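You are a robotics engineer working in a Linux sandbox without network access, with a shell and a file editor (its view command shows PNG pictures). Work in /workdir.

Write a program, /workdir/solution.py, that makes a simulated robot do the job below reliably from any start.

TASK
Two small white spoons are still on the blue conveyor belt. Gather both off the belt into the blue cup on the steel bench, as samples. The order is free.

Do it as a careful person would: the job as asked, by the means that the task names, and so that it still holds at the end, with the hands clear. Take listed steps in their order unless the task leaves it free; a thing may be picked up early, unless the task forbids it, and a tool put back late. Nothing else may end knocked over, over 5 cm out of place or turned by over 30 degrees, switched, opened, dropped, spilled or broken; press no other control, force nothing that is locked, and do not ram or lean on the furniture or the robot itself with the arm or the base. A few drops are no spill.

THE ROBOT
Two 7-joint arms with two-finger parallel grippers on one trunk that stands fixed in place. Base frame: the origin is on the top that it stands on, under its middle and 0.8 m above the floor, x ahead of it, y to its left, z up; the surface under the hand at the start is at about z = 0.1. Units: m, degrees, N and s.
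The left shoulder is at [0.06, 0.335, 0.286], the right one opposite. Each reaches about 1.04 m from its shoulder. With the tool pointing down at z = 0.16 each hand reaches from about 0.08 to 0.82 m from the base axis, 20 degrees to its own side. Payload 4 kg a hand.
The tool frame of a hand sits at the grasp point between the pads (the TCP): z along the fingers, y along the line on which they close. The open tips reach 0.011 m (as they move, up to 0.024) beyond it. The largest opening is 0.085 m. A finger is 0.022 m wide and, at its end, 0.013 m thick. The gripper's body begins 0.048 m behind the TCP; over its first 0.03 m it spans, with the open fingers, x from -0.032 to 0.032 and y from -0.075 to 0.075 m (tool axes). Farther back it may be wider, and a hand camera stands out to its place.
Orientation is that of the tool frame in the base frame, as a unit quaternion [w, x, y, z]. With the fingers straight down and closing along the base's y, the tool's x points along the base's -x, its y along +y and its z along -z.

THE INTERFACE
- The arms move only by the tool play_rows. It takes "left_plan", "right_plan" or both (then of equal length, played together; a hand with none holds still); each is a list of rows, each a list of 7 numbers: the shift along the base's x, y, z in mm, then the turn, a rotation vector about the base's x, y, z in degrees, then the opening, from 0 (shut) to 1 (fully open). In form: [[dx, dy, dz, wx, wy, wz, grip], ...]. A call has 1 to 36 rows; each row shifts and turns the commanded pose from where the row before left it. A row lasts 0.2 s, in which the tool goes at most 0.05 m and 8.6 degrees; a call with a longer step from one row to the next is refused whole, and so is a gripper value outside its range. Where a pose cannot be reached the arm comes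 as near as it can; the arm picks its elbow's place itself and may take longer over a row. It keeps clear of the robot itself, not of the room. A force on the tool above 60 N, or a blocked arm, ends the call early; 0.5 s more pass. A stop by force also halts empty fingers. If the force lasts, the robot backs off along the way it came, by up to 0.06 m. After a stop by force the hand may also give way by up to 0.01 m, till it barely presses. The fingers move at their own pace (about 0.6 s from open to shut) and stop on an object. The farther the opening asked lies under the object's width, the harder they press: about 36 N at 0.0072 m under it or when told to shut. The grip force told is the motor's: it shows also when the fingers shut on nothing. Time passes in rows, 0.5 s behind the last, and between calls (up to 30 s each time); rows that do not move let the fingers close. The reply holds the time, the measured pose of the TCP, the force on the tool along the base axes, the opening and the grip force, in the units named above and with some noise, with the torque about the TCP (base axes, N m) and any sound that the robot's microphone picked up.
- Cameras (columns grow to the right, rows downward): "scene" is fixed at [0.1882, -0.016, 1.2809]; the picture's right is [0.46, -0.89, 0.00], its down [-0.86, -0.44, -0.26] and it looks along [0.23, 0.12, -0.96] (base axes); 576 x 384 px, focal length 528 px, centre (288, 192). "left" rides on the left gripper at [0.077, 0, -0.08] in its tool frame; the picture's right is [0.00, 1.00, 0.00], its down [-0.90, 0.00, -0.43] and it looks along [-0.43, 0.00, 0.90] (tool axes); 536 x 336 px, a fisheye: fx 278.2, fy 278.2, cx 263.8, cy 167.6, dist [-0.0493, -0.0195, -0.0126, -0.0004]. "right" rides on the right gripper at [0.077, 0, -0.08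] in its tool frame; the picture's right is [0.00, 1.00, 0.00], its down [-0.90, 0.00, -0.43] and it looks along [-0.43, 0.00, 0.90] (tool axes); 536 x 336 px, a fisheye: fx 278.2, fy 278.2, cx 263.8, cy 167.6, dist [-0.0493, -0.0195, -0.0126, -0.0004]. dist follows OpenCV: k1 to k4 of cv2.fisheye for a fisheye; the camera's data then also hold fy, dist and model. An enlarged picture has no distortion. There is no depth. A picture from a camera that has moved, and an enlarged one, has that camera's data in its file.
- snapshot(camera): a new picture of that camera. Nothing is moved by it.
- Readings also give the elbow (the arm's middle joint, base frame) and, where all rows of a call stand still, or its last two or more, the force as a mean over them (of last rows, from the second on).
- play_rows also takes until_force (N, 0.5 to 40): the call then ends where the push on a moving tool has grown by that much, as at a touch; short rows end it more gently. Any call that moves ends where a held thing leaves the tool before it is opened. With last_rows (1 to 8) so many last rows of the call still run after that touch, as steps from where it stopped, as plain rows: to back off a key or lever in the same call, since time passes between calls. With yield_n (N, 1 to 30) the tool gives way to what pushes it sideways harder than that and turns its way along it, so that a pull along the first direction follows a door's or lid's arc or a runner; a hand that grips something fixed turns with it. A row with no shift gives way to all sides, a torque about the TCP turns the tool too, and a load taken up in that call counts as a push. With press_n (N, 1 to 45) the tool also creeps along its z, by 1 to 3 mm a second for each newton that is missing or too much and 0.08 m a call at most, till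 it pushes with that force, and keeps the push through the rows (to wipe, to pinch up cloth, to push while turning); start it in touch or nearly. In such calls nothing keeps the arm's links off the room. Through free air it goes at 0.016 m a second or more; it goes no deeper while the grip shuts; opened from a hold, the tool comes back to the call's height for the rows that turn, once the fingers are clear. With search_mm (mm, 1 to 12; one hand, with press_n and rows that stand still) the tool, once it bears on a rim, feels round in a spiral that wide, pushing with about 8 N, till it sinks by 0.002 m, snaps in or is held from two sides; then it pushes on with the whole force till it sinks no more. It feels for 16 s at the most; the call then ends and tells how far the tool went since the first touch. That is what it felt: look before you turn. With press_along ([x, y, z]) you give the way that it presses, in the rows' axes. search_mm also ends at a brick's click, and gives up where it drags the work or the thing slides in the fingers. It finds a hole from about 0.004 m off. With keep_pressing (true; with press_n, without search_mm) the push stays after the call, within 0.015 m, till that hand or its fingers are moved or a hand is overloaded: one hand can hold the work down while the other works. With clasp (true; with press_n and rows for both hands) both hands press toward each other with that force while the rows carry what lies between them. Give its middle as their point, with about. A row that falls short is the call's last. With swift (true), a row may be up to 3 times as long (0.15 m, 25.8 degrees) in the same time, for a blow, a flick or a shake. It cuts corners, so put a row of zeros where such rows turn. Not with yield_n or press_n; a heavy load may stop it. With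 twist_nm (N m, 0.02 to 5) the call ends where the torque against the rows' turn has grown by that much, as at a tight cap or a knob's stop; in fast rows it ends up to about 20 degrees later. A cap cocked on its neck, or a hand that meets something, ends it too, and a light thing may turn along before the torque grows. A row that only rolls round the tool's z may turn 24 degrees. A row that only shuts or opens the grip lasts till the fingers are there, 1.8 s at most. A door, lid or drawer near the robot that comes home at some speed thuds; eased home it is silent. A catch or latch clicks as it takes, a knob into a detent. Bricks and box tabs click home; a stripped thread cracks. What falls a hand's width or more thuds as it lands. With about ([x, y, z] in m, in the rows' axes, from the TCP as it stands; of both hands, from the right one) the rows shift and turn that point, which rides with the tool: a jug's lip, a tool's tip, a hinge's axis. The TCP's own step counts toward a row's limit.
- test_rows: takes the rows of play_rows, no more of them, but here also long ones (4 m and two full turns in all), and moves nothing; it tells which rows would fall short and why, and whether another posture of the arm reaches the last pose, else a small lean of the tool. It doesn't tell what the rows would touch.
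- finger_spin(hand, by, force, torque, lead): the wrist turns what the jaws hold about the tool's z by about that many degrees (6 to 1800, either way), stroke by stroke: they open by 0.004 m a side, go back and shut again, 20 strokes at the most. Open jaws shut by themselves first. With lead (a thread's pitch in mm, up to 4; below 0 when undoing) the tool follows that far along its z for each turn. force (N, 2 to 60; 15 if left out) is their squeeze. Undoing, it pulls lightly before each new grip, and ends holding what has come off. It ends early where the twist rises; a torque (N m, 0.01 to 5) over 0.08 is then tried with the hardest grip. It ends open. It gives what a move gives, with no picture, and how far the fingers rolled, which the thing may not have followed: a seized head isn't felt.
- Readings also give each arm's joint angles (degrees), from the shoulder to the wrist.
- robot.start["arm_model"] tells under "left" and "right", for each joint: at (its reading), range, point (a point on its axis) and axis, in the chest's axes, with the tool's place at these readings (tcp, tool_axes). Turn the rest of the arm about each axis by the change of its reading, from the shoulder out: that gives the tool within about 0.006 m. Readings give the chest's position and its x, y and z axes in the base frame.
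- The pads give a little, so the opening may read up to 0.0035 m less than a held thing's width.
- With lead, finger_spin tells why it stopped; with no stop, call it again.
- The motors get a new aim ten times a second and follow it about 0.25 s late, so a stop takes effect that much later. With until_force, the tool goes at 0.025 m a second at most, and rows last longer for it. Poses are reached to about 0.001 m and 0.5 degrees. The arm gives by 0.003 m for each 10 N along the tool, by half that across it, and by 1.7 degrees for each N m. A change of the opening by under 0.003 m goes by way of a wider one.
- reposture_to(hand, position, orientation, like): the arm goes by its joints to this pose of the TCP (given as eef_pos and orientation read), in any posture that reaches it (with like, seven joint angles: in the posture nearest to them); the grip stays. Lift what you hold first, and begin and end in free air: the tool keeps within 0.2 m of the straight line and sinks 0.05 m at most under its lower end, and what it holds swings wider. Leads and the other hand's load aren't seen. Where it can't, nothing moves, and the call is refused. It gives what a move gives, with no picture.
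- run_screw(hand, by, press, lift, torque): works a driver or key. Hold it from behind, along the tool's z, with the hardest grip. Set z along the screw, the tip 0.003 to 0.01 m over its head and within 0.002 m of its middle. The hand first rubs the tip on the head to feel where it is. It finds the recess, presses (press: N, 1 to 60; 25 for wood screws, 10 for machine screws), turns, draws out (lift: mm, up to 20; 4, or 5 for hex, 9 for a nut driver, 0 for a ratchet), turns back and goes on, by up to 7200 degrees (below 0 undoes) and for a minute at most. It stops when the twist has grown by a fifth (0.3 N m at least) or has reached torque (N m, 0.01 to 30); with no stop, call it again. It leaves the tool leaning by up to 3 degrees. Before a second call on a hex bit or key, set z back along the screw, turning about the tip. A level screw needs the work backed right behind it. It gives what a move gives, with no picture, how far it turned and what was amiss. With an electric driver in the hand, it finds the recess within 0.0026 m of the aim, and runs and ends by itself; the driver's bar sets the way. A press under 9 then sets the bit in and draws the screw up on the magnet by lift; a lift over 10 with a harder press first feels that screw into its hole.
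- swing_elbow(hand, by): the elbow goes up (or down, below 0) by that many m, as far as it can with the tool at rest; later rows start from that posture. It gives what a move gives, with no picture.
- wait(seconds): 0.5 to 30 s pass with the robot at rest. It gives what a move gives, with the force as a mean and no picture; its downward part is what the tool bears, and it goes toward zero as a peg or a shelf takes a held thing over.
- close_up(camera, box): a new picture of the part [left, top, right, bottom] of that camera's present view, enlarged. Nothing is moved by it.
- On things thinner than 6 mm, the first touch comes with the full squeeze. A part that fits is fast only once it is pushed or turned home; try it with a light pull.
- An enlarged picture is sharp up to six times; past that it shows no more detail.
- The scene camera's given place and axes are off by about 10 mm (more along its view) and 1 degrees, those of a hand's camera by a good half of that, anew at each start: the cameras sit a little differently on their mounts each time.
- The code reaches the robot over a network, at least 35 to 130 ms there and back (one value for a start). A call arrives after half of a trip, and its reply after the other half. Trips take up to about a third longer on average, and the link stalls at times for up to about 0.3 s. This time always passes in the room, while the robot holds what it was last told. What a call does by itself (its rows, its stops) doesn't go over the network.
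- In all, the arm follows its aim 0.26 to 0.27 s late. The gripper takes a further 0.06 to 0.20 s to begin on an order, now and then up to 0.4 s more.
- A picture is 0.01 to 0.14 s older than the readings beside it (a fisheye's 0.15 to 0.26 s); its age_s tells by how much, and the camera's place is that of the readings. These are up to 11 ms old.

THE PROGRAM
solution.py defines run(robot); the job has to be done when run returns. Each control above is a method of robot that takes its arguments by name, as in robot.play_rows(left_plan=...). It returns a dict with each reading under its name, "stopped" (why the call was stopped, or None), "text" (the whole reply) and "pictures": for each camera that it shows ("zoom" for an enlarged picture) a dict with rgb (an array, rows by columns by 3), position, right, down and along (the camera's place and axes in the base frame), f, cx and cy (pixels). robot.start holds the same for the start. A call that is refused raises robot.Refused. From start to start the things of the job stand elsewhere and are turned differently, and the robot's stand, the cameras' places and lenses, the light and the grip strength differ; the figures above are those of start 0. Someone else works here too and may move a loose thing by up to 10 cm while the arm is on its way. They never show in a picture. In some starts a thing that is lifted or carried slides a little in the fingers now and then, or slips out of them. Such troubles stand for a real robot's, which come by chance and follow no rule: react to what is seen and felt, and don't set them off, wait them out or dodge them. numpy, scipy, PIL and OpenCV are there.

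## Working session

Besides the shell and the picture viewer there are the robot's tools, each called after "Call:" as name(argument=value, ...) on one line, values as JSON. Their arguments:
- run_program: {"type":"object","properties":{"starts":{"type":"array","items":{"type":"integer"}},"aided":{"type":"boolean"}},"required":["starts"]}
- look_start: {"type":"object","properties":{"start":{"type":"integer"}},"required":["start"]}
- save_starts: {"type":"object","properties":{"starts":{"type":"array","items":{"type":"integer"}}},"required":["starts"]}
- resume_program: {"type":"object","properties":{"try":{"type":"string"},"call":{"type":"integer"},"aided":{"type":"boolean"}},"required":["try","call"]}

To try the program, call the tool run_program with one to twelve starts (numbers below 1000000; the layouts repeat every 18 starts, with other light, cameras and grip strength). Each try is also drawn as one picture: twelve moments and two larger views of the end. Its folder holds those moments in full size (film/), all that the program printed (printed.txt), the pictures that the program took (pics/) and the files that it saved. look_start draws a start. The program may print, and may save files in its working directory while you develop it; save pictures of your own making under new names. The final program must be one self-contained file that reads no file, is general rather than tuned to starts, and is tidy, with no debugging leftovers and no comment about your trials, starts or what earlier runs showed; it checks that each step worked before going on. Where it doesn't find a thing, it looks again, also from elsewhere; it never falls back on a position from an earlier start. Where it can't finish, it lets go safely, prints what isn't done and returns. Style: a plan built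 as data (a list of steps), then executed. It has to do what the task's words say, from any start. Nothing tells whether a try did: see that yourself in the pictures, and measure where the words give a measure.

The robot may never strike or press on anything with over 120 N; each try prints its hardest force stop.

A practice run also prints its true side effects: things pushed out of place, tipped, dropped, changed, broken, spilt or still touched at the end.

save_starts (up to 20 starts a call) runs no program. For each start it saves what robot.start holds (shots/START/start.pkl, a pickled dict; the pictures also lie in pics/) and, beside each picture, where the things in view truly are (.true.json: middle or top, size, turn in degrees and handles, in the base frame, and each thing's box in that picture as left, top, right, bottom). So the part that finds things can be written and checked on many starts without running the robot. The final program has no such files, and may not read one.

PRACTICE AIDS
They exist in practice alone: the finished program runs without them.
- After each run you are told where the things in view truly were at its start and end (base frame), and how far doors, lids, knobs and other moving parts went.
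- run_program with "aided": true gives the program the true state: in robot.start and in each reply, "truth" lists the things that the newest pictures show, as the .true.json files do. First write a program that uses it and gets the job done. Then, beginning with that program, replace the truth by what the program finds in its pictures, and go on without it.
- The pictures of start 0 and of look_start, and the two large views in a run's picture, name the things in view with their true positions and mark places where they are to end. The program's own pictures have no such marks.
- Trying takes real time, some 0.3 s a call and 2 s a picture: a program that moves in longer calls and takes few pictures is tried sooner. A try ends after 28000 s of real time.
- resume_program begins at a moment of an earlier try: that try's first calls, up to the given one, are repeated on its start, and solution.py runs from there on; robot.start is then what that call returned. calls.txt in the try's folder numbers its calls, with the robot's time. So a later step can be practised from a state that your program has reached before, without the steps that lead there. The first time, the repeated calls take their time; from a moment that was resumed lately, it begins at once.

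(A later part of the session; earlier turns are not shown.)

```bash
cd /workdir && cat part_job.py
```

```text
# ---------------------------------------------------------------- the job

# turn: of the tool from the spoon's axis; shift: toward the bowl; rise: after touching down; lean: toward the bowl.
Grip = namedtuple("Grip", "face_up turn shift opening rise lean most_lean")
GRIPS = [Grip(True, 0, 0.005, 0.043, 0.0015, 0, 5),  # across the bowl
         Grip(True, 90, 0, 0.066, 0.005, 0, 2),  # end to end
         Grip(False, 90, -0.007, 0.061, 0.0055, 2, 2)]  # end to end: face down, the sides give no hold
# With an opening, the fingers straddle the spoon and one pushes it; with none, their tips press on it and drag it.
Slide = namedtuple("Slide", "opening start shift")
SURVEY = [((0.1, -0.17), -35), ((0.25, 0.02), -90), ((0.32, -0.17), -180)]  # camera from the belt's corner, yaw
BENCH_PLACES = [(-0.05, 0.1), (0.15, 0.1), (-0.12, 0.27), (-0.25, 0.13), (-0.22, -0.07), (-0.22, -0.27)]  # likewise
SEARCH_TURNS = (0, 180, 60, -60)  # of the hand, so that each round of a search sees from elsewhere
CARRY_Z = BENCH_Z + 0.095  # low, so that a spoon that slips does not bounce far, yet over the cup's rim
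LEAD_SCORE, FAIR_SCORE, SURE_SCORE = 0.35, 0.43, 0.54  # worth a look; proof in two pictures; proof in one


class Hitch(Exception):
    """A step did not work out."""


class HeldUp(Hitch):
    """The hand was held up on its way."""


class Lost(Hitch):
    """Trying again would not help."""


def alike(spoon, other, apart):
    return distance(spoon.xy, other.xy) < apart and abs(wrap(spoon.yaw - other.yaw)) < 10


class Job:
    def __init__(self, robot):
        self.robot, self.arm, self.spare = robot, Arm(robot, "right"), Arm(robot, "left")
        self.mount, self.sightings, self.untouched = np.zeros(6), [], {}
        self.station = self.cup = self.white = self.spoon = self.overhang = self.drop = None
        self.leads = []  # spoons seen outside the cup
        self.trail = []  # places near which a spoon went missing
        self.misses = []  # places where a spoon could not be confirmed or gripped
        self.searches = self.in_cup = 0
        self.parked = self.surveyed = self.belt_clear = self.released = self.cup_in_doubt = False

    @property
    def holding(self):
        return self.arm.opening == 0 and self.arm.width > 0.003

    # ---- moving with care

    def loose(self, but=None):
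        """The cup and the other spoon, as things to keep clear of."""
        discs = [] if self.cup is None else [disc(self.cup, CUP_RADIUS, BENCH_Z + CUP_HEIGHT)]
        others = [lead for lead in self.leads if lead.score > SURE_SCORE and not (but and distance(lead.xy, but.xy) < 0.015)]
        for other in sorted(others, key=lambda lead: -lead.score)[:max(0, SPOON_COUNT - self.in_cup - 1)]:
            discs += [disc(other.xy + along * unit(other.yaw), radius, other.surface + 0.007)
                      for along, radius in ((0.014, 0.011), (0, 0.012), (-0.018, 0.007))]
        return discs

    def move(self, waypoints, may_stop=False, **options):
        """Move the working hand and notice a slip. Tells whether it got there, if it may stop on the way."""
        start, held = self.arm.pose, self.holding
        arrived = self.arm.move(waypoints, **options)
        if held and self.arm.opening == 0 and not self.holding:
            way = subdivide([start, *waypoints], 0.01, 999)[:, :2]
            behind = way[:distance(way, self.arm.pose[:2]).argmin() + 1][::-1]
            self.note_missing(behind)
            self.cup_in_doubt = distance(behind[0], self.cup) < 0.15
            raise Hitch("the spoon slipped out of the fingers")
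        if not (arrived or may_stop):
            raise HeldUp(f"the hand did not get there ({self.arm.reply['stopped'] or 'out of reach'})")
        return arrived

    def feel(self, goal):
        """Go slowly toward the goal and stop at a light touch. Gives how far short of it the hand is."""
        self.move([goal], may_stop=True, step=0.003, until_force=3)
        return self.arm.pose[2] - goal[2]

    def way_to(self, goal, onward=()):
        """Waypoints up, across and down to the goal, or None if the arm cannot go there and on by these shifts."""
        if distance(goal[:2], self.station.corner + DOOR_EDGE) < FOREARM_ROOM:
            return None
        goal, start = self.arm.unwound(goal), self.arm.pose
        hand = hand_points(FULL_OPENING, self.holding)
        cruise = self.station.floor(subdivide([upright(start), goal], 0.02, 10), hand, 0.035, self.loose()).max()
        top = at_least(start, cruise)
        way = [stretched(p) for p in ((start + top) / 2, upright(top), at_least(goal, cruise), goal)]
        return way if self.arm.can_reach([*way, *(way[-1] + shift for shift in onward)]) else None

    def travel(self, way, opening):
        """Follow a way. The fingers move only up in the clear, and the hand feels its way down between things."""
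        goal = way[3]
        near = self.station.floor(goal, hand_points(opening, False), 0.015, self.loose(self.spoon), goal[2] - 0.045)[0]
        tight = near > goal[2] or goal[2] < CARRY_Z
        if opening == self.arm.opening and not tight:
            self.move(way)
            return
        if way[1][2] > self.arm.pose[2] + 0.005:
            self.move(way[:2])
        self.move(way[2:3], opening=opening)
        self.move(way[3:], **({"step": 0.005, "until_force": 5} if tight else {}))

    # ---- looking

    def snapshot(self, camera="right"):
        picture = self.robot.snapshot(camera=camera)["pictures"][camera]
        return View(picture, self.mount) if camera == "right" else View(picture)

    def look(self, xy, camera_z, yaw, ahead=0.015):
        """A picture from above a place, which lies that far ahead of the camera; at the nearest yaw that works."""
        options = []
        for turn in range(-150, 181, 30):
            p = pose(xy + (CAMERA_OFFSET - ahead) * unit(yaw + turn), camera_z - CAMERA_HEIGHT, yaw + turn)
            p = at_least(p, self.station.floor(p, hand_points(FULL_OPENING, self.holding), 0.035, self.loose())[0])
            options.append((abs(turn) + 8 * distance(stretched(p)[4:], 0), p))
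        for _, p in sorted(options, key=lambda option: option[0]):
            if way := self.way_to(p):
                try:
                    self.travel(way, 0 if self.holding else FULL_OPENING)
                except HeldUp as reason:
                    print(f"looking from where the hand stopped, as {reason}")
                return self.snapshot()
        return None

    def scan(self, view, centre, surfaces, radius=0.14):
        """Note the spoons that a view shows round a place, on open parts of these surfaces."""
        places = grid(centre - radius, centre + radius, 0.001)
        height = self.station.height(places)
        found = []
        for surface in surfaces:
            allowed = height == surface
            if self.cup is not None and surface < BELT_Z:
                self.follow_cup(view, 0.85, 0.01)
                allowed &= distance(places, self.cup) > CUP_RADIUS
            if allowed.any():
                found += [spoon._replace(score=spoon.score * likeness(view, spoon))
                          for spoon in find_spoons(view, places, allowed, surface, 0.45)]
        found = [spoon for spoon in found if spoon.score > LEAD_SCORE and not self.station.hides(spoon, view.origin)]
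        for spoon in found:
            if all(distance(spoon.xy, lead.xy) > 0.022 or spoon.score > lead.score for lead in self.leads):
                self.leads = [spoon, *(lead for lead in self.leads if distance(spoon.xy, lead.xy) > 0.022)]
        return found

    def learn_mount(self, view, spoons):
        """Spoons that have lain still between pictures tell how the camera sits on the hand."""
        for spoon in spoons:
            if spoon.surface == BELT_Z and spoon.score > 0.78 and distance(spoon.xy, view.origin[:2]) < 0.22:
                number = next((n for n, old in self.untouched.items() if alike(old, spoon, 0.025)), len(self.sightings))
                self.untouched[number] = spoon
                self.sightings.append((number, view, spoon))
        if self.sightings:
            self.mount = calibrate(self.sightings)

    def follow_cup(self, view, least_share, least_move=0.0):
        """Update the cup's place from a view. Tells whether the view shows it."""
        for xy, share in find_cups(view, self.cup - 0.2, self.cup + 0.2, 0.3):
            if share >= least_share:
                if distance(xy, self.cup) > least_move:
                    self.cup = xy
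                return True
        return False

    def cup_places(self):
        if self.cup is not None:
            yield self.cup
        yield from (xy for xy, share in find_cups(self.snapshot("scene"), (-0.3, -0.9), (0.8, 0.9)) if share > 0.6)
        yield from self.station.corner + BENCH_PLACES

    def look_into_cup(self):
        """A view from straight above the cup, searched for if need be."""
        for place in self.cup_places():
            for _ in range(3):
                view = self.look(place, BENCH_Z + 0.29, LANE_YAW)
                cups = [xy for xy, share in find_cups(view, place - 0.25, place + 0.25) if share > 0.6] if view else []
                if not cups:
                    break
                self.cup = cups[0]
                if distance(self.cup, place) < 0.025:
                    return view
                place = self.cup
        raise Hitch("the blue cup was not found")

    def look_over_belt(self, turn=0):
        views = []
        for place, yaw in SURVEY:
            if view := self.look(self.station.corner + place, BELT_Z + 0.28, yaw + turn, ahead=0):
                self.learn_mount(view, self.scan(view, self.station.corner + (0.27, -0.17), [BELT_Z], 0.3))
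                views.append(view)
        return views

    def note_missing(self, places):
        fresh = []
        for place in places:
            if all(distance(place, other) > 0.09 for other in fresh):
                fresh.append(place)
        self.trail = fresh + [place for place in self.trail if distance(fresh, place).min() > 0.06]

    def misses_at(self, spoon):
        return sum(distance(spoon.xy, place) < 0.02 for place in self.misses)

    def confirm(self, lead):
        """Look at a spoon from close above, and make it the one to work on if it is there."""
        options = self.grip_options(lead)
        yaw = (options[0][1][3] if options else LANE_YAW) + 50 * self.misses_at(lead)
        view = self.look(lead.xy, lead.surface + 0.18, yaw, ahead=0.03 if lead.surface == BELT_Z else 0.05)
        self.leads = [other for other in self.leads if distance(other.xy, lead.xy) > 0.05]
        found = self.scan(view, lead.xy, [lead.surface]) if view else []
        self.learn_mount(view, found)
        for spoon in found:
            needed = FAIR_SCORE if alike(spoon, lead, 0.008) and lead.score > FAIR_SCORE else SURE_SCORE
            if spoon.score > needed and distance(spoon.xy, lead.xy) < 0.035:
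                self.spoon = fit_spoon(View(view.picture, self.mount), spoon.xy, spoon.yaw, spoon.surface, spoon.score)
                self.leads = [self.spoon, *(other for other in self.leads if distance(other.xy, spoon.xy) > 0.022)]
                return True
        self.misses += [lead.xy] * 3
        if lead.score > SURE_SCORE:
            self.note_missing([lead.xy])
        return False

    # ---- choosing how to take a spoon

    def grip_options(self, spoon, margin=0.006, face_up=None, loose=None):
        """(grip, pose at touchdown) for the grips that there is room for, the best first."""
        options, loose = [], self.loose(spoon) if loose is None else loose
        for rank, grip in enumerate(GRIPS):
            if grip.face_up != (spoon.face_up if face_up is None else face_up):
                continue
            xy, z = spoon.xy + grip.shift * unit(spoon.yaw), spoon.surface + tip_reach(grip.opening)
            for flip in (0, 180):
                poses = np.array([stretched(pose(xy, z, spoon.yaw + grip.turn + flip + skew)) for skew in (0, -10, 10)])
                floors = self.station.floor(poses, hand_points(grip.opening, False), margin, loose, spoon.surface)
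                fitting = poses[(floors <= z) & (distance(poses[:, 4:], 0) <= grip.most_lean)]
                options += [(200 * rank + abs(wrap(p[3] - LANE_YAW)), grip, p) for p in fitting[:1]]
        return [option[1:] for option in sorted(options, key=lambda option: option[0])]

    def troubles_along(self, spoon, lengths):
        """By heading, after each length that the spoon is free to slide: how far it is from being fit to grip."""
        loose, level = self.loose(spoon), BELT_Z if spoon.surface == BELT_Z else BENCH_Z
        targets = self.station.open_places(spoon.xy, level, loose)
        troubles = {}
        for heading in range(0, 360, 15):
            track = spoon.xy + lengths[:, None] * unit(heading)
            under = self.station.height(track[:, None] + 0.011 * unit(np.arange(0, 360, 45)).T, 0, loose)
            free = np.cumprod(((level <= under) & (under <= spoon.surface)).all(1)) > 0
            troubles[heading] = np.array([
                0 if handy(xy) and self.grip_options(spoon._replace(xy=xy, surface=top), 0.012, loose=loose)
                else 0.03 + distance(xy, targets).min(initial=1) for xy, top in zip(track[free], under[free].max(1))])
        return troubles, 0.03 + distance(spoon.xy, targets).min(initial=1)

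    def slide_options(self, spoon):
        """Slides that bring a spoon to where a grip fits, or nearer to it; the best first."""
        loose, lengths = self.loose(spoon), np.arange(0.015, 0.2, 0.015)
        troubles, present = self.troubles_along(spoon, lengths)
        options = []

        def consider(xy, opening, yaw, lean, headings, most, penalty):
            hand = hand_points(opening, False)
            start = set_down(xy, spoon.surface + (0 if opening else 0.006), yaw, lean, opening)
            if opening and abs(start[4:] @ unit(yaw + 90)) > 3:
                return
            if self.station.floor(start, hand, 0.004, loose, spoon.surface)[0] > start[2]:
                return
            for heading in headings:
                left = troubles[heading % 360][:most]
                if left.min(initial=9) < present - 0.01:
                    shifts = (lengths[:len(left), None] + 0.012) * np.pad(unit(heading), (0, 4))
                    free = np.cumprod(self.station.floor(start + shifts, hand, 0.004, loose, spoon.surface) <= start[2])
                    costs = np.where((free > 0) & (left < present - 0.01), left + 0.1 * lengths[:len(left)], 9)
                    if costs.min() < 9:
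                        extra = penalty + 0.0006 * distance(lean, 0) + 0.00005 * abs(wrap(yaw - LANE_YAW))
                        options.append((costs.min() + extra, Slide(opening, start, shifts[costs.argmin()])))

        for yaw, tilt in product(range(0, 360, 15), (0, -15, 15, -30, 30)):
            span = 2 * np.abs(turned(OUTLINE, spoon.yaw) @ unit(yaw + 90)).max()
            consider(spoon.xy, span + 0.014, yaw, tilt * unit(yaw), (yaw - 90, yaw + 90), len(lengths), 0)
        leans = [(0, 0), *(size * unit(way) for size in (15, 28, 40) for way in range(0, 360, 45))]
        for along, yaw, lean in product((0, 0.012, -0.012), range(0, 360, 30), leans):
            consider(spoon.xy + along * unit(spoon.yaw), 0, yaw, lean, range(0, 360, 30), 2,
                     2 * abs(along) + (-0.3 if self.misses_at(spoon) % 2 else 0.03))
        return [slide for _, slide in sorted(options, key=lambda option: option[0])]

    def carry_path(self, goal):
        """Waypoints along the lane, each as low as the things under the hand allow."""
        start = self.arm.pose
        corners = [pose(xy, start[2], goal[3]) for xy in self.station.route(start[:2], goal[:2])]
        poses = np.array([stretched(p) for p in subdivide([start, *corners], 0.042, 7.5)])
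        hand, loose = hand_points(self.arm.width, True), self.loose()
        legs = [self.station.floor(np.linspace(a, b, 4), hand, 0.012, loose).max() for a, b in zip(poses, poses[1:])]
        floors = np.maximum(np.maximum([legs[0], *legs], [*legs, legs[-1]]), CARRY_Z)
        apart = np.abs(np.subtract.outer(np.arange(len(poses)), np.arange(len(poses))))
        poses[:, 2] = (floors - 0.024 * apart).max(1)
        poses = [stretched(p) for p in poses]
        return poses if poses[0][2] > start[2] + 0.01 else poses[1:]

    def drop_poses(self):
        """Poses with the spoon in the cup's mouth, the roomiest first. Wide-set fingers stay above the rim."""
        width = self.arm.width
        z = BENCH_Z + CUP_HEIGHT + tip_reach(width) + (0.004 if width > 0.03 else -0.008)
        poses = np.array([stretched(pose(self.cup - turned(self.overhang, yaw), z, yaw))
                          for yaw in LANE_YAW + np.array(sorted(range(-180, 180, 15), key=abs))])
        poses[:, 2] = np.maximum(z, self.station.floor(poses, hand_points(width + 0.007, False), 0.005, surface=BENCH_Z))
        return [self.arm.unwound(p) for p in sorted(poses, key=lambda p: round(p[2] / 0.015))]

    # ---- steps

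    def park_spare_arm(self):
        start = self.spare.pose
        for z, (radius, azimuth) in product((0.42, 0.36), ((0.38, 50), (0.45, 45), (0.45, 30))):
            yaw = start[3] + azimuth - self.spare.azimuth(start)
            way = [stretched(at_least(start, z), "left"), pose(SHOULDER["left"] + radius * unit(azimuth), z, yaw)]
            if self.spare.can_reach(way):
                self.parked = self.spare.move(way)
                return
        raise Hitch("no place to park was in reach")

    def locate_belt(self):
        views = [*map(View, self.robot.start["pictures"].values()), self.snapshot("scene")]
        for y in (-0.15, -0.45, 0.05):
            if find_belt(views):
                break
            self.move([at_least(self.arm.pose, 0.36), stretched(pose((0.4, y), 0.36, -20))])
            views.append(self.snapshot())
        if not (belt := find_belt(views)):
            raise Hitch("the blue belt was not found")
        self.station = Station(belt)

    def survey_belt(self):
        views = self.look_over_belt()
        if not (belt := find_belt([View(view.picture, self.mount) for view in views])):
            raise Hitch("the hand camera did not show the belt")
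        self.surveyed = distance(self.station.corner, (belt.near, belt.left)) < 0.08
        self.station = Station(belt)

    def find_cup(self):
        view = self.look_into_cup()
        self.white = white_in_cup(view, self.cup)

    def count_cup(self):
        """After a release, or a slip near the cup: see whether there is one more spoon in it."""
        if not self.cup_in_doubt:
            return
        view = self.look_into_cup()
        white = white_in_cup(view, self.cup)
        beside = [spoon for spoon in self.scan(view, self.cup, [BENCH_Z]) if spoon.score > SURE_SCORE]
        if white > self.white + 0.3 or (self.released and white > 0.5 and not beside):
            self.in_cup += 1
            self.trail = [place for place in self.trail if distance(place, self.cup) > 0.03]
        elif self.released:
            self.note_missing([self.cup])
        self.white, self.released, self.cup_in_doubt = white, False, False

    def confirm_a_lead(self, least):
        """Check the leads with at least this score, till one proves to be a spoon."""
        for _ in range(5):
            leads = [lead for lead in self.leads if lead.score > least and self.misses_at(lead) <= 3 + 2 * self.searches]
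            if leads and self.confirm(min(leads, key=lambda lead: (self.misses_at(lead) // 2,
                                                                   not self.grip_options(lead, 0.015), -lead.score))):
                return True
        return False

    def search(self, places, turn):
        for place in places:
            if view := self.look(place, 0.31, LANE_YAW + turn, ahead=0.06):
                self.scan(view, place, [BELT_Z, BEAM_Z, BENCH_Z], 0.15)
            if self.confirm_a_lead(FAIR_SCORE):
                return True
        return False

    def find_spoon(self):
        """Go to a spoon already seen; else search where one went missing, then the belt, then the bench."""
        if self.holding or self.confirm_a_lead(SURE_SCORE):
            return
        if self.searches >= len(SEARCH_TURNS):
            raise Lost("no spoon that the hand can get at was found")
        turn = SEARCH_TURNS[self.searches]
        if self.search(self.trail[:8], turn):
            return
        self.look_over_belt(turn / 2)
        if not (self.confirm_a_lead(FAIR_SCORE) or self.search(self.station.corner + BENCH_PLACES, turn)
                or self.confirm_a_lead(LEAD_SCORE)):
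            self.searches, self.cup_in_doubt = self.searches + 1, True
            raise Hitch("no spoon was found outside the cup")

    def slide_spoon(self):
        spoon = self.spoon
        slides = self.slide_options(spoon)
        self.misses.append(spoon.xy)
        for slide in slides[:60]:
            down = raised(np.zeros(6), -0.015)
            if way := self.way_to(slide.start - down, [down, down + slide.shift, slide.shift]):
                break
        else:
            raise Hitch("the spoon lies where the fingers cannot get at it")
        self.travel(way, slide.opening)
        self.untouched = {}
        if not 0.003 < self.feel(raised(way[-1], -0.025)) < (0.0145 if slide.opening else 0.02):
            raise Hitch("the fingertips did not land where the spoon lies")
        start = self.arm.pose
        if slide.opening:
            self.move([raised(start, 0.001)])
            self.move([raised(start, 0.001) + slide.shift], may_stop=True, step=0.005, until_force=8)
        else:
            self.move([start + slide.shift], may_stop=True, step=0.005, press_n=4)
        moved = spoon._replace(xy=spoon.xy + 0.85 * (self.arm.pose - start)[:2])
        self.move([raised(self.arm.pose, 0.015)], step=0.01)
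        self.leads = [moved if lead is spoon else lead for lead in self.leads]
        self.note_missing([moved.xy, spoon.xy])
        if not self.confirm(moved):
            raise Hitch("the spoon did not slide along with the fingers")

    def make_room(self):
        """Slide the spoon toward the open for as long as no grip fits where it lies."""
        for _ in range(4):
            if self.holding or self.grip_options(self.spoon):
                return
            self.slide_spoon()
        raise Hitch("there is no room yet to grip the spoon")

    def lies_between_fingers(self, spoon):
        places = grid(spoon.xy - 0.04, spoon.xy + 0.04, 0.001)
        found = find_spoons(self.snapshot(), places, distance(places, spoon.xy) < 0.006, spoon.surface, 0.4)
        return any(alike(other, spoon, 0.007) for other in found)

    def grip_spoon(self):
        if self.holding:
            return
        spoon, failed = self.spoon, self.misses_at(self.spoon)
        options = self.grip_options(spoon)
        if failed:
            options = [*options, *self.grip_options(spoon, face_up=not spoon.face_up)[:1]]
            options = [*options[failed // 2 % len(options):], *options]
        for grip, touchdown in options:
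            if way := self.way_to(raised(touchdown, 0.015)):
                break
        else:
            self.misses.append(spoon.xy)
            raise Hitch("no grip on the spoon was in reach")
        self.travel(way, grip.opening)
        if not self.lies_between_fingers(spoon):
            if not self.confirm(spoon) or distance(self.spoon.xy, spoon.xy) > 0.004:
                raise Hitch("the spoon is no longer where it was")
            self.travel([self.arm.pose, self.arm.pose, *way[2:]], grip.opening)
        touchdown[3], self.untouched = way[-1][3], {}
        self.misses.append(spoon.xy)
        if not 0.003 < self.feel(raised(touchdown, -0.01)) < 0.0145:
            raise Hitch("the fingers did not land beside the spoon")
        z = np.clip(touchdown[2], self.arm.pose[2] - 0.0015, self.arm.pose[2] + 0.0005)
        self.move([pose(touchdown[:2], z + grip.rise, touchdown[3], touchdown[4:] + grip.lean * unit(spoon.yaw))])
        self.move([self.arm.pose], opening=0)
        self.overhang = turned(spoon.xy - touchdown[:2], -touchdown[3])
        if not self.holding:
            raise Hitch("the fingers shut on nothing")
        self.move([stretched(raised(self.arm.pose, 0.02))], step=0.01)
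        self.leads = [lead for lead in self.leads if distance(lead.xy, spoon.xy) > 0.015]

    def carry_spoon(self):
        """Bring the spoon over the cup, wherever the cup stands by then."""
        for _ in range(4):
            for self.drop in self.drop_poses():
                path = self.carry_path(self.drop)
                if self.arm.can_reach([*path[::2], path[-1], self.drop]):
                    break
            else:
                raise Hitch("the cup was not in reach")
            self.move(path)
            if self.cup_stays(0.5):
                return
        raise Hitch("the hand did not come over the cup")

    def cup_stays(self, least_share):
        """See whether the cup is still under the hand, and aim the drop at where it shows."""
        before = self.cup
        if not self.follow_cup(self.snapshot(), least_share):
            self.move([at_least(self.arm.pose, CARRY_Z)])
            self.look_into_cup()
            return False
        self.drop[:2] += self.cup - before
        return distance(self.cup, before) < 0.008

    def release_spoon(self):
        above = self.arm.pose
        if self.feel(self.drop) > 0.025 or not self.cup_stays(0.45):
            self.move([at_least(self.arm.pose, above[2])])
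            raise Hitch("the spoon was not over the cup's opening")
        self.released = self.cup_in_doubt = True
        self.move([self.arm.pose], opening=self.arm.width + 0.007)
        self.move([at_least(raised(self.arm.pose, 0.02), above[2])], step=0.02)

    def check_belt(self):
        self.leads, self.misses = [], []
        self.belt_clear = len(self.look_over_belt()) > 1 and not self.confirm_a_lead(FAIR_SCORE)

    def stand_down(self):
        """Lay a spoon that is still held on the open belt, and lift the hand clear."""
        if self.holding:
            place = pose(self.station.corner + (0.15, -0.17), BELT_Z + 0.04, LANE_YAW)
            self.move(self.way_to(place) or [self.arm.pose], may_stop=True)
            self.feel(raised(self.arm.pose, -0.2))
            self.move([self.arm.pose], may_stop=True, opening=self.arm.width + 0.01)
        self.move([stretched(at_least(self.arm.pose, 0.28))], may_stop=True)


# ---------------------------------------------------------------- the plan

Stage = namedtuple("Stage", "aim steps met tries")


def make_plan(job):
    gather = [job.count_cup, job.find_spoon, job.make_room, job.grip_spoon, job.carry_spoon, job.release_spoon,
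              job.count_cup]
    return [
        Stage("park the left arm", [job.park_spare_arm], lambda: job.parked, 3),
        Stage("find the belt", [job.locate_belt], lambda: job.station is not None, 2),
        Stage("survey the belt", [job.survey_belt], lambda: job.surveyed, 3),
        Stage("find the cup", [job.find_cup], lambda: job.white is not None, 3),
        *(Stage(f"put spoon {n} in the cup", gather, lambda n=n: job.in_cup >= n, 24)
          for n in range(1, SPOON_COUNT + 1)),
        Stage("see that no spoon is left on the belt", [job.check_belt, *gather], lambda: job.belt_clear, 4),
    ]


def execute(plan, hitches):
    """Work through the stages, starting a stage afresh after a hitch. Gives the aims that were not met."""
    for index, stage in enumerate(plan):
        for _ in range(stage.tries):
            try:
                for step in stage.steps:
                    if not stage.met():
                        step()
            except hitches as hitch:
                print(f"{stage.aim}: {hitch}")
                if isinstance(hitch, Lost):
                    break
        if not stage.met():
            return [left.aim for left in plan[index:]]
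    return []


def run(robot):
    job, hitches = Job(robot), (Hitch, robot.Refused)
    undone = execute(make_plan(job), hitches)
    try:
        job.stand_down()
    except hitches as hitch:
        undone.append(f"lift the hand clear ({hitch})")
    print("Not done: " + "; ".join(undone) if undone else "Both spoons are in the cup and the belt is clear.")
```

```bash
cd /workdir && cat harness.py; cat tr.sh; cat tr2.sh; cat rep2.sh; cat ed.py; ls runs
```

```text
# ================= development harness (not part of the final program)
import pickle, time, traceback
_run = run
class _Spy:
    def __init__(s, robot): s.r = robot; s.start = robot.start; s.Refused = robot.Refused; s.log = [("start", robot.start, None)]; s.last = robot.start; s.f = open("trace.txt", "w"); s.tag = ""
    def say(s, *a): print(*a, file=s.f, flush=True)
    def test_rows(s, **k):
        r = s.r.test_rows(**k)
        if "every row" not in r["text"]: s.say("   test:", r["text"][:200].replace("\n", " "))
        return r
    def play_rows(s, **k):
        k = MEDDLE(s, k)
        r = s.last = s.r.play_rows(**k); h = "right" if "right_plan" in k else "left"
        s.say(f"   {r['time_s']} {h[0]} n{len(k[h+'_plan'])}", r[h+"_eef_pos"], "w", r[h+"_width"], "j7", r[h+"_joint angles"][6], "F", r[h+"_force"], {a: b for a, b in k.items() if "plan" not in a} or "", (r["stopped"] or "")[:70], *[l for l in r["text"].split("\n") if l.startswith("heard")])
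        return r
    def snapshot(s, **k):
        r = s.r.snapshot(**k); s.log.append((s.tag, r, s.last)); s.say("   snap", len(s.log) - 1, k["camera"], [(t["centre"], t["yaw"], t["tilt"]) for t in r.get("truth", []) if t["name"] in ("plastic spoon", "sample cup")] or ""); return r
def MEDDLE(s, k): return k
def run(robot):
    np.set_printoptions(precision=4, suppress=True, linewidth=200)
    spy = _Spy(robot)
    def wrap_step(name):
        f = getattr(Job, name)
        def g(job, *a):
            spy.tag = name; spy.say(name, *[(np.round(l.xy,3),round(l.yaw),l.surface,round(float(l.score),2)) for l in a]); t = time.process_time(); spy.job = job
            try: return f(job, *a)
            except Hitch as e: spy.say("  HITCH", e); raise
            finally: (name in ("count_cup","make_room") and time.process_time()-t<0.05) or name=="find_spoon" or spy.say("  end", name, f"cpu {time.process_time()-t:.1f}", "leads", ["%.3f %.3f %d z%g %s %.2f" % (*l.xy, l.yaw, l.surface, "U" if l.face_up else "D", l.score) for l in job.leads], "cup", job.cup, "white", job.white and round(job.white, 2), "in", job.in_cup, *((np.round(job.station.belt,3), job.mount) if name in ("survey_belt",) else ()))
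        setattr(Job, name, g)
    for n in "park_spare_arm locate_belt survey_belt find_cup count_cup find_spoon confirm slide_spoon grip_spoon carry_spoon release_spoon check_belt stand_down".split(): wrap_step(n)
    try: _run(spy)
    except Exception: spy.say(traceback.format_exc()); raise
    finally: pickle.dump(spy.log, open("log.pkl", "wb"))
# usage: tr.sh rundir [from] [to]
sed -e 's/stopped in row \([0-9]*\) (right hand): the force on the tool changed.*/TOUCH row \1/' -e 's/ cup .* white/ white/' -e 's/array//g' -e "s/'//g" runs/$1/trace.txt | grep -vE "^(count_cup|make_room|find_spoon)$" | cut -c1-${W:-190} | sed -n "${2:-1},${3:-9999}p"
# compact trace: no snaps, tests or lead lists
sh tr.sh $1 | grep -vE "snap|test:|^  end (count_cup|grip|carry|release|slide)" | sed -e 's/ leads .*//' -e 's/ j7 .* F / F /' -e 's/  end confirm.*//' | grep -v '^$' | cut -c1-${W:-130} | sed -n "${2:-1},${3:-9999}p"
for d in runs/$1_start*; do echo == $d; [ -f $d/drops.txt ] && cut -c1-130 $d/drops.txt | awk '/^drop|recovered/{n=0;print;next} n++<3' ; grep HITCH $d/trace.txt | cut -c9-100 | uniq | sort | uniq -c; done
def sub(f,a,b):
    s=open(f).read(); assert s.count(a)==1,(f,a,s.count(a)); open(f,'w').write(s.replace(a,b))
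def between(f,a,b,new):
    s=open(f).read(); assert s.count(a)==1,(f,a,s.count(a)); i=s.index(a); j=s.index(b,i+1); open(f,'w').write(s[:i]+new+s[j:])
V,A,S,J='part_vision.py','part_arm.py','part_station.py','part_job.py'
002_start14
003_start14
004_start10
005_start10
006_start10
007_start0
007_start10
008_start0
008_start1
008_start2
008_start3
008_start4
008_start5
009_start4
010_start1
010_start12
010_start5
011_start4
012_start0
012_start1
013_start1
013_start15
013_start16
013_start2
013_start3
013_start5
014_start1
014_start3
015_start4
015_start6
015_start7
015_start8
016_start6
017_start15
017_start7
017_start8
018_start11
018_start13
018_start16
```

```bash
cd /workdir && grep -n -B6 -A3 "did not get there" runs/018_start11/trace.txt | cut -c1-220 | head -60; echo ------; grep -n -B6 -A3 "did not get there" runs/018_start16/trace.txt | cut -c1-220 | head -60; echo -----; grep -n -B6 -A3 "did not land" runs/018_start11/trace.txt | cut -c1-220 | head -40
```

```text
309-   446.3 r n4 [0.2216, 0.1827, 0.0442] w 0.0258 j7 75.9 F [0.4, -0.2, -1.0]  
310-  end grip_spoon cpu 0.2 leads [] cup [0.1512 0.2311] white 0.0 in 0
311-carry_spoon
312-   448.2 r n6 [0.2224, 0.1828, 0.2201] w 0.0258 j7 80.5 F [-1.0, 0.2, -0.2]  
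313-   451.8 r n15 [0.5033, -0.1448, 0.2214] w 0.0064 j7 42.4 F [-0.1, 0.0, -0.3]  
314-   456.3 r n20 [0.5056, -0.1448, 0.1367] w 0.0064 j7 42.5 F [-0.4, 0.1, 1.1] {'until_force': 5} stopped in row 20 (right hand): the force on the tool changed by as mu
315:  HITCH the hand did not get there (stopped in row 20 (right hand): the force on the tool changed by as much as was asked; the commanded pose now lies on the row's line, as far along as the tool got)
316-  end carry_spoon cpu 0.0 leads [] cup [0.1512 0.2311] white 0.0 in 0
317-count_cup
318-find_spoon
------
326-   test: right hand would fall short: row 5, 6, 7, 8, 9, 10, 11, 12, 13 (row 5: the arm would meet the robot's body; short by 0.006 m and 8.0 degrees; another posture of the arm reaches the last pose)
327-   test: right hand would fall short: row 4, 5, 6, 7 (row 4: the arm would meet the other arm; short by 0.031 m and 13.0 degrees; another posture of the arm reaches the last pose)
328-   test: right hand would fall short: row 5, 6, 7, 8, 9, 10, 11, 12, 13, 14 (row 5: the arm would meet the robot's body; short by 0.003 m and 4.0 degrees; another posture of the arm reaches the last pose)
329-   test: right hand would fall short: row 3, 4, 5, 6 (row 3: the arm would meet the other arm; short by 0.024 m and 6.0 degrees; another posture of the arm reaches the last pose)
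330-   test: right hand would fall short: row 6, 7, 8, 9, 10, 11, 12, 13, 14 (row 6: the arm would meet the robot's body; short by 0.005 m and 9.0 degrees; another posture of the arm reaches the last pose)
331-   455.2 r n8 [0.1403, 0.2254, 0.1004] w 0.0379 j7 62.8 F [0.1, 0.3, -0.1]  
332:  HITCH the hand did not get there (out of reach)
333-  end carry_spoon cpu 0.4 leads [] cup [0.1872 0.2408] white 0.0 in 0
334-count_cup
335-find_spoon
-----
149-  end slide_spoon cpu 4.7 leads ['0.198 0.139 270 z0 D 0.77', '0.324 -0.300 347 z0.1 U 0.41'] cup [0.2576 0.2055] white 0.0 in 0
150-slide_spoon
151-   221.4 r n6 [0.1985, 0.1392, 0.211] w 0.0505 j7 -18.4 F [0.1, 0.0, -1.0]  
152-   229.2 r n36 [0.1987, 0.1397, 0.0372] w 0.0506 j7 -22.2 F [0.4, -1.1, 3.0] {'until_force': 5} 
153-   230.2 r n2 [0.1986, 0.1396, 0.037] w 0.0506 j7 -22.1 F [0.6, -0.2, 2.7] {'until_force': 5} 
154-   231.3 r n11 [0.1984, 0.1394, 0.0369] w 0.0503 j7 -21.9 F [0.8, 0.1, 1.6] {'until_force': 3} stopped in row 3 (right hand): the force on the tool changed by as muc
155:  HITCH the fingertips did not land where the spoon lies
156-  end slide_spoon cpu 4.6 leads ['0.198 0.139 270 z0 D 0.77', '0.324 -0.300 347 z0.1 U 0.41'] cup [0.2576 0.2055] white 0.0 in 0
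157-count_cup
158-find_spoon
```

```bash
cd /workdir && grep -n "snap" runs/018_start11/trace.txt | grep -o "snap [0-9]* right.*" | awk 'NR%6==0' | cut -c1-220 | head -50
```

```text
snap 8 right [([0.538, -0.038, 0.103], 22.0, 180), ([0.258, 0.207, 0.028], 45.0, 0), ([0.454, -0.147, 0.103], 113.0, 0)]
snap 14 right [([0.333, 0.147, 0.003], -89.0, 180), ([0.258, 0.207, 0.028], 45.0, 0), ([0.267, 0.272, 0.003], -3.0, 0)]
snap 20 right [([0.199, 0.14, 0.003], -88.0, 180), ([0.161, 0.212, 0.028], 44.0, 0), ([0.267, 0.272, 0.003], -3.0, 0)]
snap 26 right [([0.44, -0.118, 0.103], -9.0, 180), ([0.152, 0.233, 0.028], 46.0, 0), ([0.267, 0.272, 0.003], -3.0, 0)]
snap 32 right [([0.421, -0.047, 0.103], 78.0, 180), ([0.152, 0.233, 0.028], 46.0, 0), ([0.487, -0.143, 0.103], -16.0, 0)]
snap 38 right [([0.421, -0.047, 0.103], 78.0, 180), ([0.15, 0.233, 0.028], 46.0, 0), ([0.256, 0.225, 0.003], 12.0, 180)]
snap 44 right [([0.421, -0.047, 0.103], 78.0, 180), ([0.15, 0.233, 0.028], 46.0, 0), ([0.156, 0.229, 0.007], -31.0, 180)]
snap 50 right [([0.149, 0.234, 0.014], -30.0, 180), ([0.15, 0.233, 0.028], 46.0, 0), ([0.156, 0.229, 0.007], -31.0, 180)]
```

```bash
cd /workdir && cat exp5.py; awk '/snap 14 /,/snap 26 /' runs/018_start11/trace.txt | sed -e 's/stopped in row \([0-9]*\) (right hand): the force on the tool changed.*/TOUCH row \1/' | grep -v "^  end" | cut -c1-200
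```

```text
# ---- practice only: let go at random points of the carry, count recoveries
import builtins
def print(*a, **k):
    if "file" in k: builtins.print(*a, **k)
DROPS = 5; ROWS = (0.0, 1.0)
_st = dict(n=0, arm=False); _rng = np.random.default_rng(); _ev = open("drops.txt", "w")
_carry, _plan = Job.carry_spoon, make_plan
def make_plan(job): return [s._replace(tries=40) if "put" in s.aim else s for s in _plan(job)]
def carry_spoon(job):
    s = job.robot; rel = job.arm.pose[:2] - job.station.corner
    on_belt = rel[0] > 0 and rel[1] < 0
    if _st.get("open"): print("   recovered at", np.round(rel, 3), "t", s.last["time_s"], file=_ev, flush=True); _st["open"] = False
    if _st["n"] >= DROPS: return _carry(job)
    if not on_belt:
        spot = job.station.corner + (_rng.uniform(0.15, 0.25), -0.2)
        if any(distance(l.xy, spot) < 0.09 and l.score > 0.54 for l in job.leads): spot = job.station.corner + (0.13, -0.13)
        job.travel(job.way_to(pose(spot, 0.135, _rng.uniform(-180, 0))) or job.way_to(pose(spot, 0.135, -90)) or job.way_to(pose(spot, 0.135, job.arm.pose[3])), 0); job.move([job.arm.pose], opening=job.arm.width + 0.01)
        job.move([raised(job.arm.pose, 0.03)]); job.trail = [spot]; job.misses = []; job.leads = []; job.searches = 0
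        raise Hitch("put back")
    _st["arm"] = True; _st["n"] += 1
    return _carry(job)
Job.carry_spoon = carry_spoon
def MEDDLE(s, k):
    if not (_st["arm"] and s.tag == "carry_spoon"): return k
    _st["arm"] = False; rows = [list(r) for r in k["right_plan"]]; job = s.job
    P = job.arm.pose[:3] + np.cumsum(np.array(rows)[:, :3], 0) / 1000; rel = P[:, :2] - job.station.corner
    ok = np.flatnonzero((rel[:, 1] > 0.0) & (np.arange(len(rows)) < len(rows) - 3)); lo, hi = ROWS
    i = int(ok[int(_rng.uniform(lo, hi) * len(ok))]); rows = rows[:i + 3]
    for r in rows[max(0, i - 1):]: r[6] = (job.arm.width + 0.012) / 0.085
    print("drop", _st["n"], "row", i, "at", np.round(rel[max(0,i-2)], 3), "z %.3f" % P[max(0,i-2), 2], "w", job.arm.width, "t", s.last["time_s"], file=_ev, flush=True)
    s.r.play_rows(right_plan=rows); _st["open"] = True; _st["see"] = job.station.corner
    return dict(right_plan=[[0] * 7] * 2)
_snap = _Spy.snapshot
def snapshot(s, **k):
    r = _snap(s, **k)
    if _st.get("open"):
        now = [(np.round(np.array(t["centre"]) - [*_st["see"], 0], 3).tolist(), t["yaw"], t["tilt"]) for t in r.get("truth", []) if t["name"] == "plastic spoon"]
        if now != _st.get("was"): print("      ", s.tag, now, file=_ev, flush=True)
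        _st["was"] = now
    return r
_Spy.snapshot = snapshot
   snap 14 right [([0.333, 0.147, 0.003], -89.0, 180), ([0.258, 0.207, 0.028], 45.0, 0), ([0.267, 0.272, 0.003], -3.0, 0)]
slide_spoon
   115.6 r n5 [0.3308, 0.147, 0.2133] w 0.0437 j7 30.7 F [0.3, 0.2, 0.1]  
   123.5 r n36 [0.3303, 0.1473, 0.0386] w 0.0437 j7 24.5 F [-0.5, 0.3, 0.0] {'until_force': 5} 
   124.2 r n1 [0.3303, 0.1473, 0.0389] w 0.0437 j7 24.5 F [-0.6, -0.3, 0.1] {'until_force': 5} 
   126.3 r n11 [0.3315, 0.1469, 0.0239] w 0.0437 j7 24.4 F [-0.4, -1.7, 0.6] {'until_force': 3} TOUCH row 7
   127.5 r n3 [0.3315, 0.1469, 0.0251] w 0.0437 j7 24.3 F [0.0, -0.4, 0.4]  
   129.7 r n8 [0.3056, 0.14, 0.0257] w 0.0437 j7 21.4 F [-0.3, -0.2, 0.2] {'until_force': 8} 
   131.0 r n4 [0.3053, 0.1396, 0.0396] w 0.0437 j7 21.8 F [-0.1, 0.6, 0.1]  
confirm (array([0.31 , 0.139]), 271, 0.0, 0.81)
   133.0 r n6 [0.3062, 0.1398, 0.2118] w 0.0437 j7 30.4 F [0.4, 0.1, -0.4]  
   134.4 r n4 [0.3094, 0.1122, 0.211] w 0.0855 j7 19.1 F [-0.2, 0.3, 0.8]  
   135.6 r n3 [0.3099, 0.1129, 0.2107] w 0.0855 j7 19.1 F [-0.7, 0.0, -0.3]  
   snap 15 right [([0.319, 0.142, 0.003], -89.0, 180), ([0.162, 0.211, 0.028], 45.0, 0), ([0.267, 0.272, 0.003], -3.0, 0)]
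slide_spoon
   141.5 r n4 [0.31, 0.1128, 0.217] w 0.0855 j7 19.3 F [-0.4, 0.6, -0.2]  
   143.0 r n4 [0.319, 0.1431, 0.2174] w 0.0001 j7 25.4 F [0.3, 0.5, 0.0]  
   150.8 r n36 [0.3177, 0.1427, 0.0472] w 0.0001 j7 25.5 F [-0.5, 0.3, -0.1] {'until_force': 5} 
   152.8 r n10 [0.3187, 0.1426, 0.0326] w 0.0001 j7 25.6 F [-0.2, 0.7, 1.7] {'until_force': 3} TOUCH row 7
   155.6 r n11 [0.2757, 0.1429, 0.0324] w 0.0001 j7 21.7 F [0.2, 0.3, 2.6] {'press_n': 4} 
   157.0 r n4 [0.276, 0.1427, 0.0456] w 0.0001 j7 21.7 F [-0.2, 0.5, 0.0]  
confirm (array([0.282, 0.141]), 272, 0.0, 0.86)
   158.9 r n6 [0.2756, 0.1419, 0.2111] w 0.0001 j7 18.0 F [0.0, -0.4, -0.5]  
   160.1 r n3 [0.2813, 0.1146, 0.2107] w 0.085 j7 19.8 F [0.4, -1.2, 0.8]  
   161.3 r n3 [0.282, 0.1152, 0.2115] w 0.085 j7 19.8 F [1.0, 0.8, 0.1]  
   snap 16 right [([0.277, 0.142, 0.003], -90.0, 180), ([0.162, 0.211, 0.028], 45.0, 0), ([0.267, 0.272, 0.003], -3.0, 0)]
slide_spoon
   166.7 r n4 [0.2762, 0.1415, 0.2132] w 0.0001 j7 8.9 F [-0.5, 0.0, 0.9]  
   174.3 r n35 [0.2769, 0.1424, 0.0478] w 0.0001 j7 2.2 F [-0.3, 0.2, -0.4] {'until_force': 5} 
   176.5 r n11 [0.277, 0.143, 0.0325] w 0.0001 j7 1.6 F [-0.6, -0.2, 1.8] {'until_force': 3} TOUCH row 8
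   179.3 r n11 [0.2365, 0.1412, 0.0318] w 0.0001 j7 -2.9 F [1.6, -1.3, 5.8] {'press_n': 4} 
   180.7 r n4 [0.2357, 0.1419, 0.0441] w 0.0001 j7 -2.4 F [-1.2, -0.1, -0.6]  
confirm (array([0.243, 0.139]), 269, 0.0, 0.83)
   182.6 r n6 [0.235, 0.1409, 0.2117] w 0.0001 j7 12.7 F [-0.4, -0.4, 0.3]  
   184.3 r n3 [0.2427, 0.1114, 0.2107] w 0.0855 j7 14.9 F [-0.4, -0.4, 0.5]  
   185.5 r n3 [0.2437, 0.1121, 0.2104] w 0.0855 j7 14.9 F [0.3, 0.4, -0.3]  
   snap 17 right [([0.237, 0.14, 0.003], -89.0, 180), ([0.162, 0.211, 0.028], 45.0, 0), ([0.267, 0.272, 0.003], -3.0, 0)]
count_cup
find_spoon
confirm (array([0.236, 0.138]), 271, 0.0, 0.79)
   188.9 r n6 [0.2353, 0.1113, 0.2115] w 0.0855 j7 13.6 F [0.1, -0.2, 0.3]  
   snap 18 right [([0.237, 0.14, 0.003], -89.0, 180), ([0.162, 0.211, 0.028], 45.0, 0), ([0.267, 0.272, 0.003], -3.0, 0)]
slide_spoon
   194.8 r n4 [0.2364, 0.1409, 0.2109] w 0.0 j7 4.2 F [-0.5, 0.4, 0.0]  
   202.4 r n35 [0.2361, 0.1414, 0.0492] w 0.0 j7 -3.2 F [0.3, 0.2, -0.1] {'until_force': 5} 
   204.7 r n11 [0.2352, 0.1414, 0.0326] w 0.0 j7 -4.2 F [-0.1, -0.4, 1.3] {'until_force': 3} TOUCH row 8
   207.5 r n11 [0.1935, 0.1396, 0.0313] w 0.0 j7 -8.6 F [0.5, -1.0, 5.1] {'press_n': 4} 
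   208.9 r n4 [0.1934, 0.1402, 0.044] w 0.0 j7 -8.0 F [0.2, 0.7, 0.8]  
confirm (array([0.201, 0.137]), 269, 0.0, 0.78)
   210.8 r n6 [0.1932, 0.1408, 0.2113] w 0.0 j7 7.2 F [0.1, 0.4, 0.8]  
   212.0 r n3 [0.2002, 0.109, 0.2101] w 0.0849 j7 9.0 F [-0.4, -0.5, 0.6]  
   213.2 r n3 [0.2014, 0.1099, 0.2116] w 0.0849 j7 9.2 F [-0.4, 0.6, -0.1]  
   snap 19 right [([0.199, 0.14, 0.003], -88.0, 180), ([0.162, 0.211, 0.028], 45.0, 0), ([0.267, 0.272, 0.003], -3.0, 0)]
slide_spoon
   221.4 r n6 [0.1985, 0.1392, 0.211] w 0.0505 j7 -18.4 F [0.1, 0.0, -1.0]  
   229.2 r n36 [0.1987, 0.1397, 0.0372] w 0.0506 j7 -22.2 F [0.4, -1.1, 3.0] {'until_force': 5} 
   230.2 r n2 [0.1986, 0.1396, 0.037] w 0.0506 j7 -22.1 F [0.6, -0.2, 2.7] {'until_force': 5} 
   231.3 r n11 [0.1984, 0.1394, 0.0369] w 0.0503 j7 -21.9 F [0.8, 0.1, 1.6] {'until_force': 3} TOUCH row 3
  HITCH the fingertips did not land where the spoon lies
count_cup
find_spoon
confirm (array([0.198, 0.139]), 270, 0.0, 0.77)
   233.2 r n6 [0.1978, 0.138, 0.2106] w 0.0503 j7 -19.3 F [0.4, 0.0, 0.1]  
   236.2 r n12 [0.2188, 0.1237, 0.2104] w 0.0852 j7 53.4 F [0.1, -0.5, 0.2]  
   237.4 r n3 [0.2193, 0.1211, 0.1701] w 0.0852 j7 52.9 F [0.1, 0.0, -1.0]  
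   snap 20 right [([0.199, 0.14, 0.003], -88.0, 180), ([0.161, 0.212, 0.028], 44.0, 0), ([0.267, 0.272, 0.003], -3.0, 0)]
slide_spoon
   245.0 r n4 [0.2191, 0.1215, 0.1838] w 0.0852 j7 53.1 F [-0.2, 0.9, 0.2]  
   247.4 r n9 [0.199, 0.1385, 0.1832] w 0.0 j7 6.5 F [0.9, -0.2, -0.2]  
   254.0 r n30 [0.1988, 0.1384, 0.046] w 0.0 j7 2.9 F [-0.2, -0.3, 0.1] {'until_force': 5} 
   256.1 r n11 [0.1994, 0.1389, 0.0303] w 0.0 j7 2.5 F [0.6, 0.2, -0.1] {'until_force': 3} TOUCH row 7
   258.9 r n11 [0.178, 0.1756, 0.03] w 0.0 j7 0.2 F [1.2, -1.2, 3.3] {'press_n': 4} 
   260.3 r n4 [0.1783, 0.1749, 0.0435] w 0.0 j7 0.6 F [-0.5, -0.4, 1.0]  
confirm (array([0.18, 0.17]), 271, 0.0, 0.73)
   262.2 r n6 [0.1769, 0.1756, 0.1437] w 0.0 j7 3.0 F [0.3, 0.9, -0.2]  
   265.4 r n13 [0.1549, 0.1701, 0.1431] w 0.0852 j7 -75.4 F [-0.8, 0.2, -0.3]  
   266.6 r n3 [0.1536, 0.1693, 0.1226] w 0.0852 j7 -75.7 F [-0.9, -0.5, -0.2]  
   snap 21 right [([0.179, 0.174, 0.003], -88.0, 180), ([0.152, 0.233, 0.028], 46.0, 0), ([0.267, 0.272, 0.003], -3.0, 0)]
slide_spoon
   274.2 r n4 [0.1533, 0.1689, 0.1423] w 0.0852 j7 -75.5 F [-0.5, -0.1, -0.6]  
   278.2 r n17 [0.1778, 0.1739, 0.1424] w 0.049 j7 27.8 F [0.4, 0.6, -0.1]  
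   283.6 r n24 [0.1773, 0.1736, 0.0368] w 0.049 j7 24.0 F [0.1, 0.6, -0.3] {'until_force': 5} 
   285.6 r n11 [0.1783, 0.1733, 0.0211] w 0.049 j7 23.8 F [-0.5, 0.1, 0.0] {'until_force': 3} TOUCH row 7
   286.9 r n3 [0.1776, 0.1743, 0.0221] w 0.049 j7 23.8 F [0.8, -0.1, 0.4]  
   290.9 r n17 [0.2411, 0.2085, 0.0226] w 0.0496 j7 31.6 F [0.1, -0.2, 2.2] {'until_force': 8} 
   292.2 r n4 [0.241, 0.2084, 0.0371] w 0.0493 j7 31.9 F [0.2, 0.4, 0.4]  
confirm (array([0.231, 0.204]), 271, 0.0, 0.56)
   293.8 r n4 [0.2416, 0.208, 0.1011] w 0.0493 j7 33.6 F [0.4, -0.2, 0.1]  
   297.8 r n17 [0.2036, 0.2038, 0.1006] w 0.0851 j7 -70.7 F [1.0, 0.5, -0.3]  
   298.9 r n3 [0.2041, 0.2029, 0.1016] w 0.0851 j7 -70.6 F [0.0, 0.3, -0.2]  
   snap 22 right [([0.229, 0.202, 0.003], -84.0, 180), ([0.152, 0.233, 0.028], 46.0, 0), ([0.267, 0.272, 0.003], -3.0, 0)]
grip_spoon
   301.8 r n3 [0.2273, 0.2083, 0.1004] w 0.0613 j7 -64.9 F [-0.7, 0.5, -0.1]  
   305.6 r n16 [0.2279, 0.2086, 0.0354] w 0.0613 j7 -64.9 F [-0.4, 0.5, -0.7] {'until_force': 5} 
   snap 23 right [([0.229, 0.202, 0.003], -84.0, 180), ([0.152, 0.233, 0.028], 46.0, 0), ([0.267, 0.272, 0.003], -3.0, 0)]
   308.0 r n11 [0.2266, 0.2086, 0.0188] w 0.0616 j7 -65.0 F [-0.1, -0.5, 1.7] {'until_force': 3} TOUCH row 8
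   309.2 r n3 [0.2278, 0.2086, 0.0249] w 0.0613 j7 -65.8 F [-0.4, -0.1, 0.3]  
   310.8 r n3 [0.2272, 0.2086, 0.0259] w 0.0381 j7 -66.0 F [-0.2, -0.3, 3.8]  
   312.2 r n4 [0.2277, 0.2087, 0.0446] w 0.0381 j7 -66.0 F [0.2, 0.1, -0.4]  
carry_spoon
   314.1 r n6 [0.2281, 0.2076, 0.2208] w 0.0376 j7 -65.9 F [-0.6, 0.7, -0.8]  
   317.4 r n11 [0.4558, -0.1448, 0.2207] w 0.0 j7 5.0 F [0.4, 0.3, -0.7]  stopped in row 11 (right hand): the held thing left the tool; the comm
  HITCH the spoon slipped out of the fingers
count_cup
find_spoon
   320.1 r n10 [0.456, -0.1618, 0.2309] w 0.0852 j7 63.1 F [-0.4, 0.7, 0.1]  
   321.3 r n3 [0.457, -0.1616, 0.2296] w 0.0852 j7 63.2 F [-0.3, 0.2, -0.3]  
   snap 24 right [([0.44, -0.118, 0.103], -9.0, 180), ([0.152, 0.233, 0.028], 46.0, 0), ([0.267, 0.272, 0.003], -3.0, 0)]
confirm (array([ 0.439, -0.119]), 351, 0.1, 0.94)
   325.2 r n7 [0.4311, -0.1653, 0.1996] w 0.0852 j7 53.8 F [-0.3, 0.0, -0.2]  
   snap 25 right [([0.44, -0.118, 0.103], -9.0, 180), ([0.152, 0.233, 0.028], 46.0, 0), ([0.267, 0.272, 0.003], -3.0, 0)]
grip_spoon
   328.4 r n4 [0.4317, -0.1186, 0.153] w 0.0612 j7 46.2 F [-0.5, 0.5, 0.4]  
   330.2 r n6 [0.4318, -0.1182, 0.1343] w 0.0612 j7 46.0 F [0.8, -0.4, 0.5] {'until_force': 5} 
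   snap 26 right [([0.44, -0.118, 0.103], -9.0, 180), ([0.152, 0.233, 0.028], 46.0, 0), ([0.267, 0.272, 0.003], -3.0, 0)]
```

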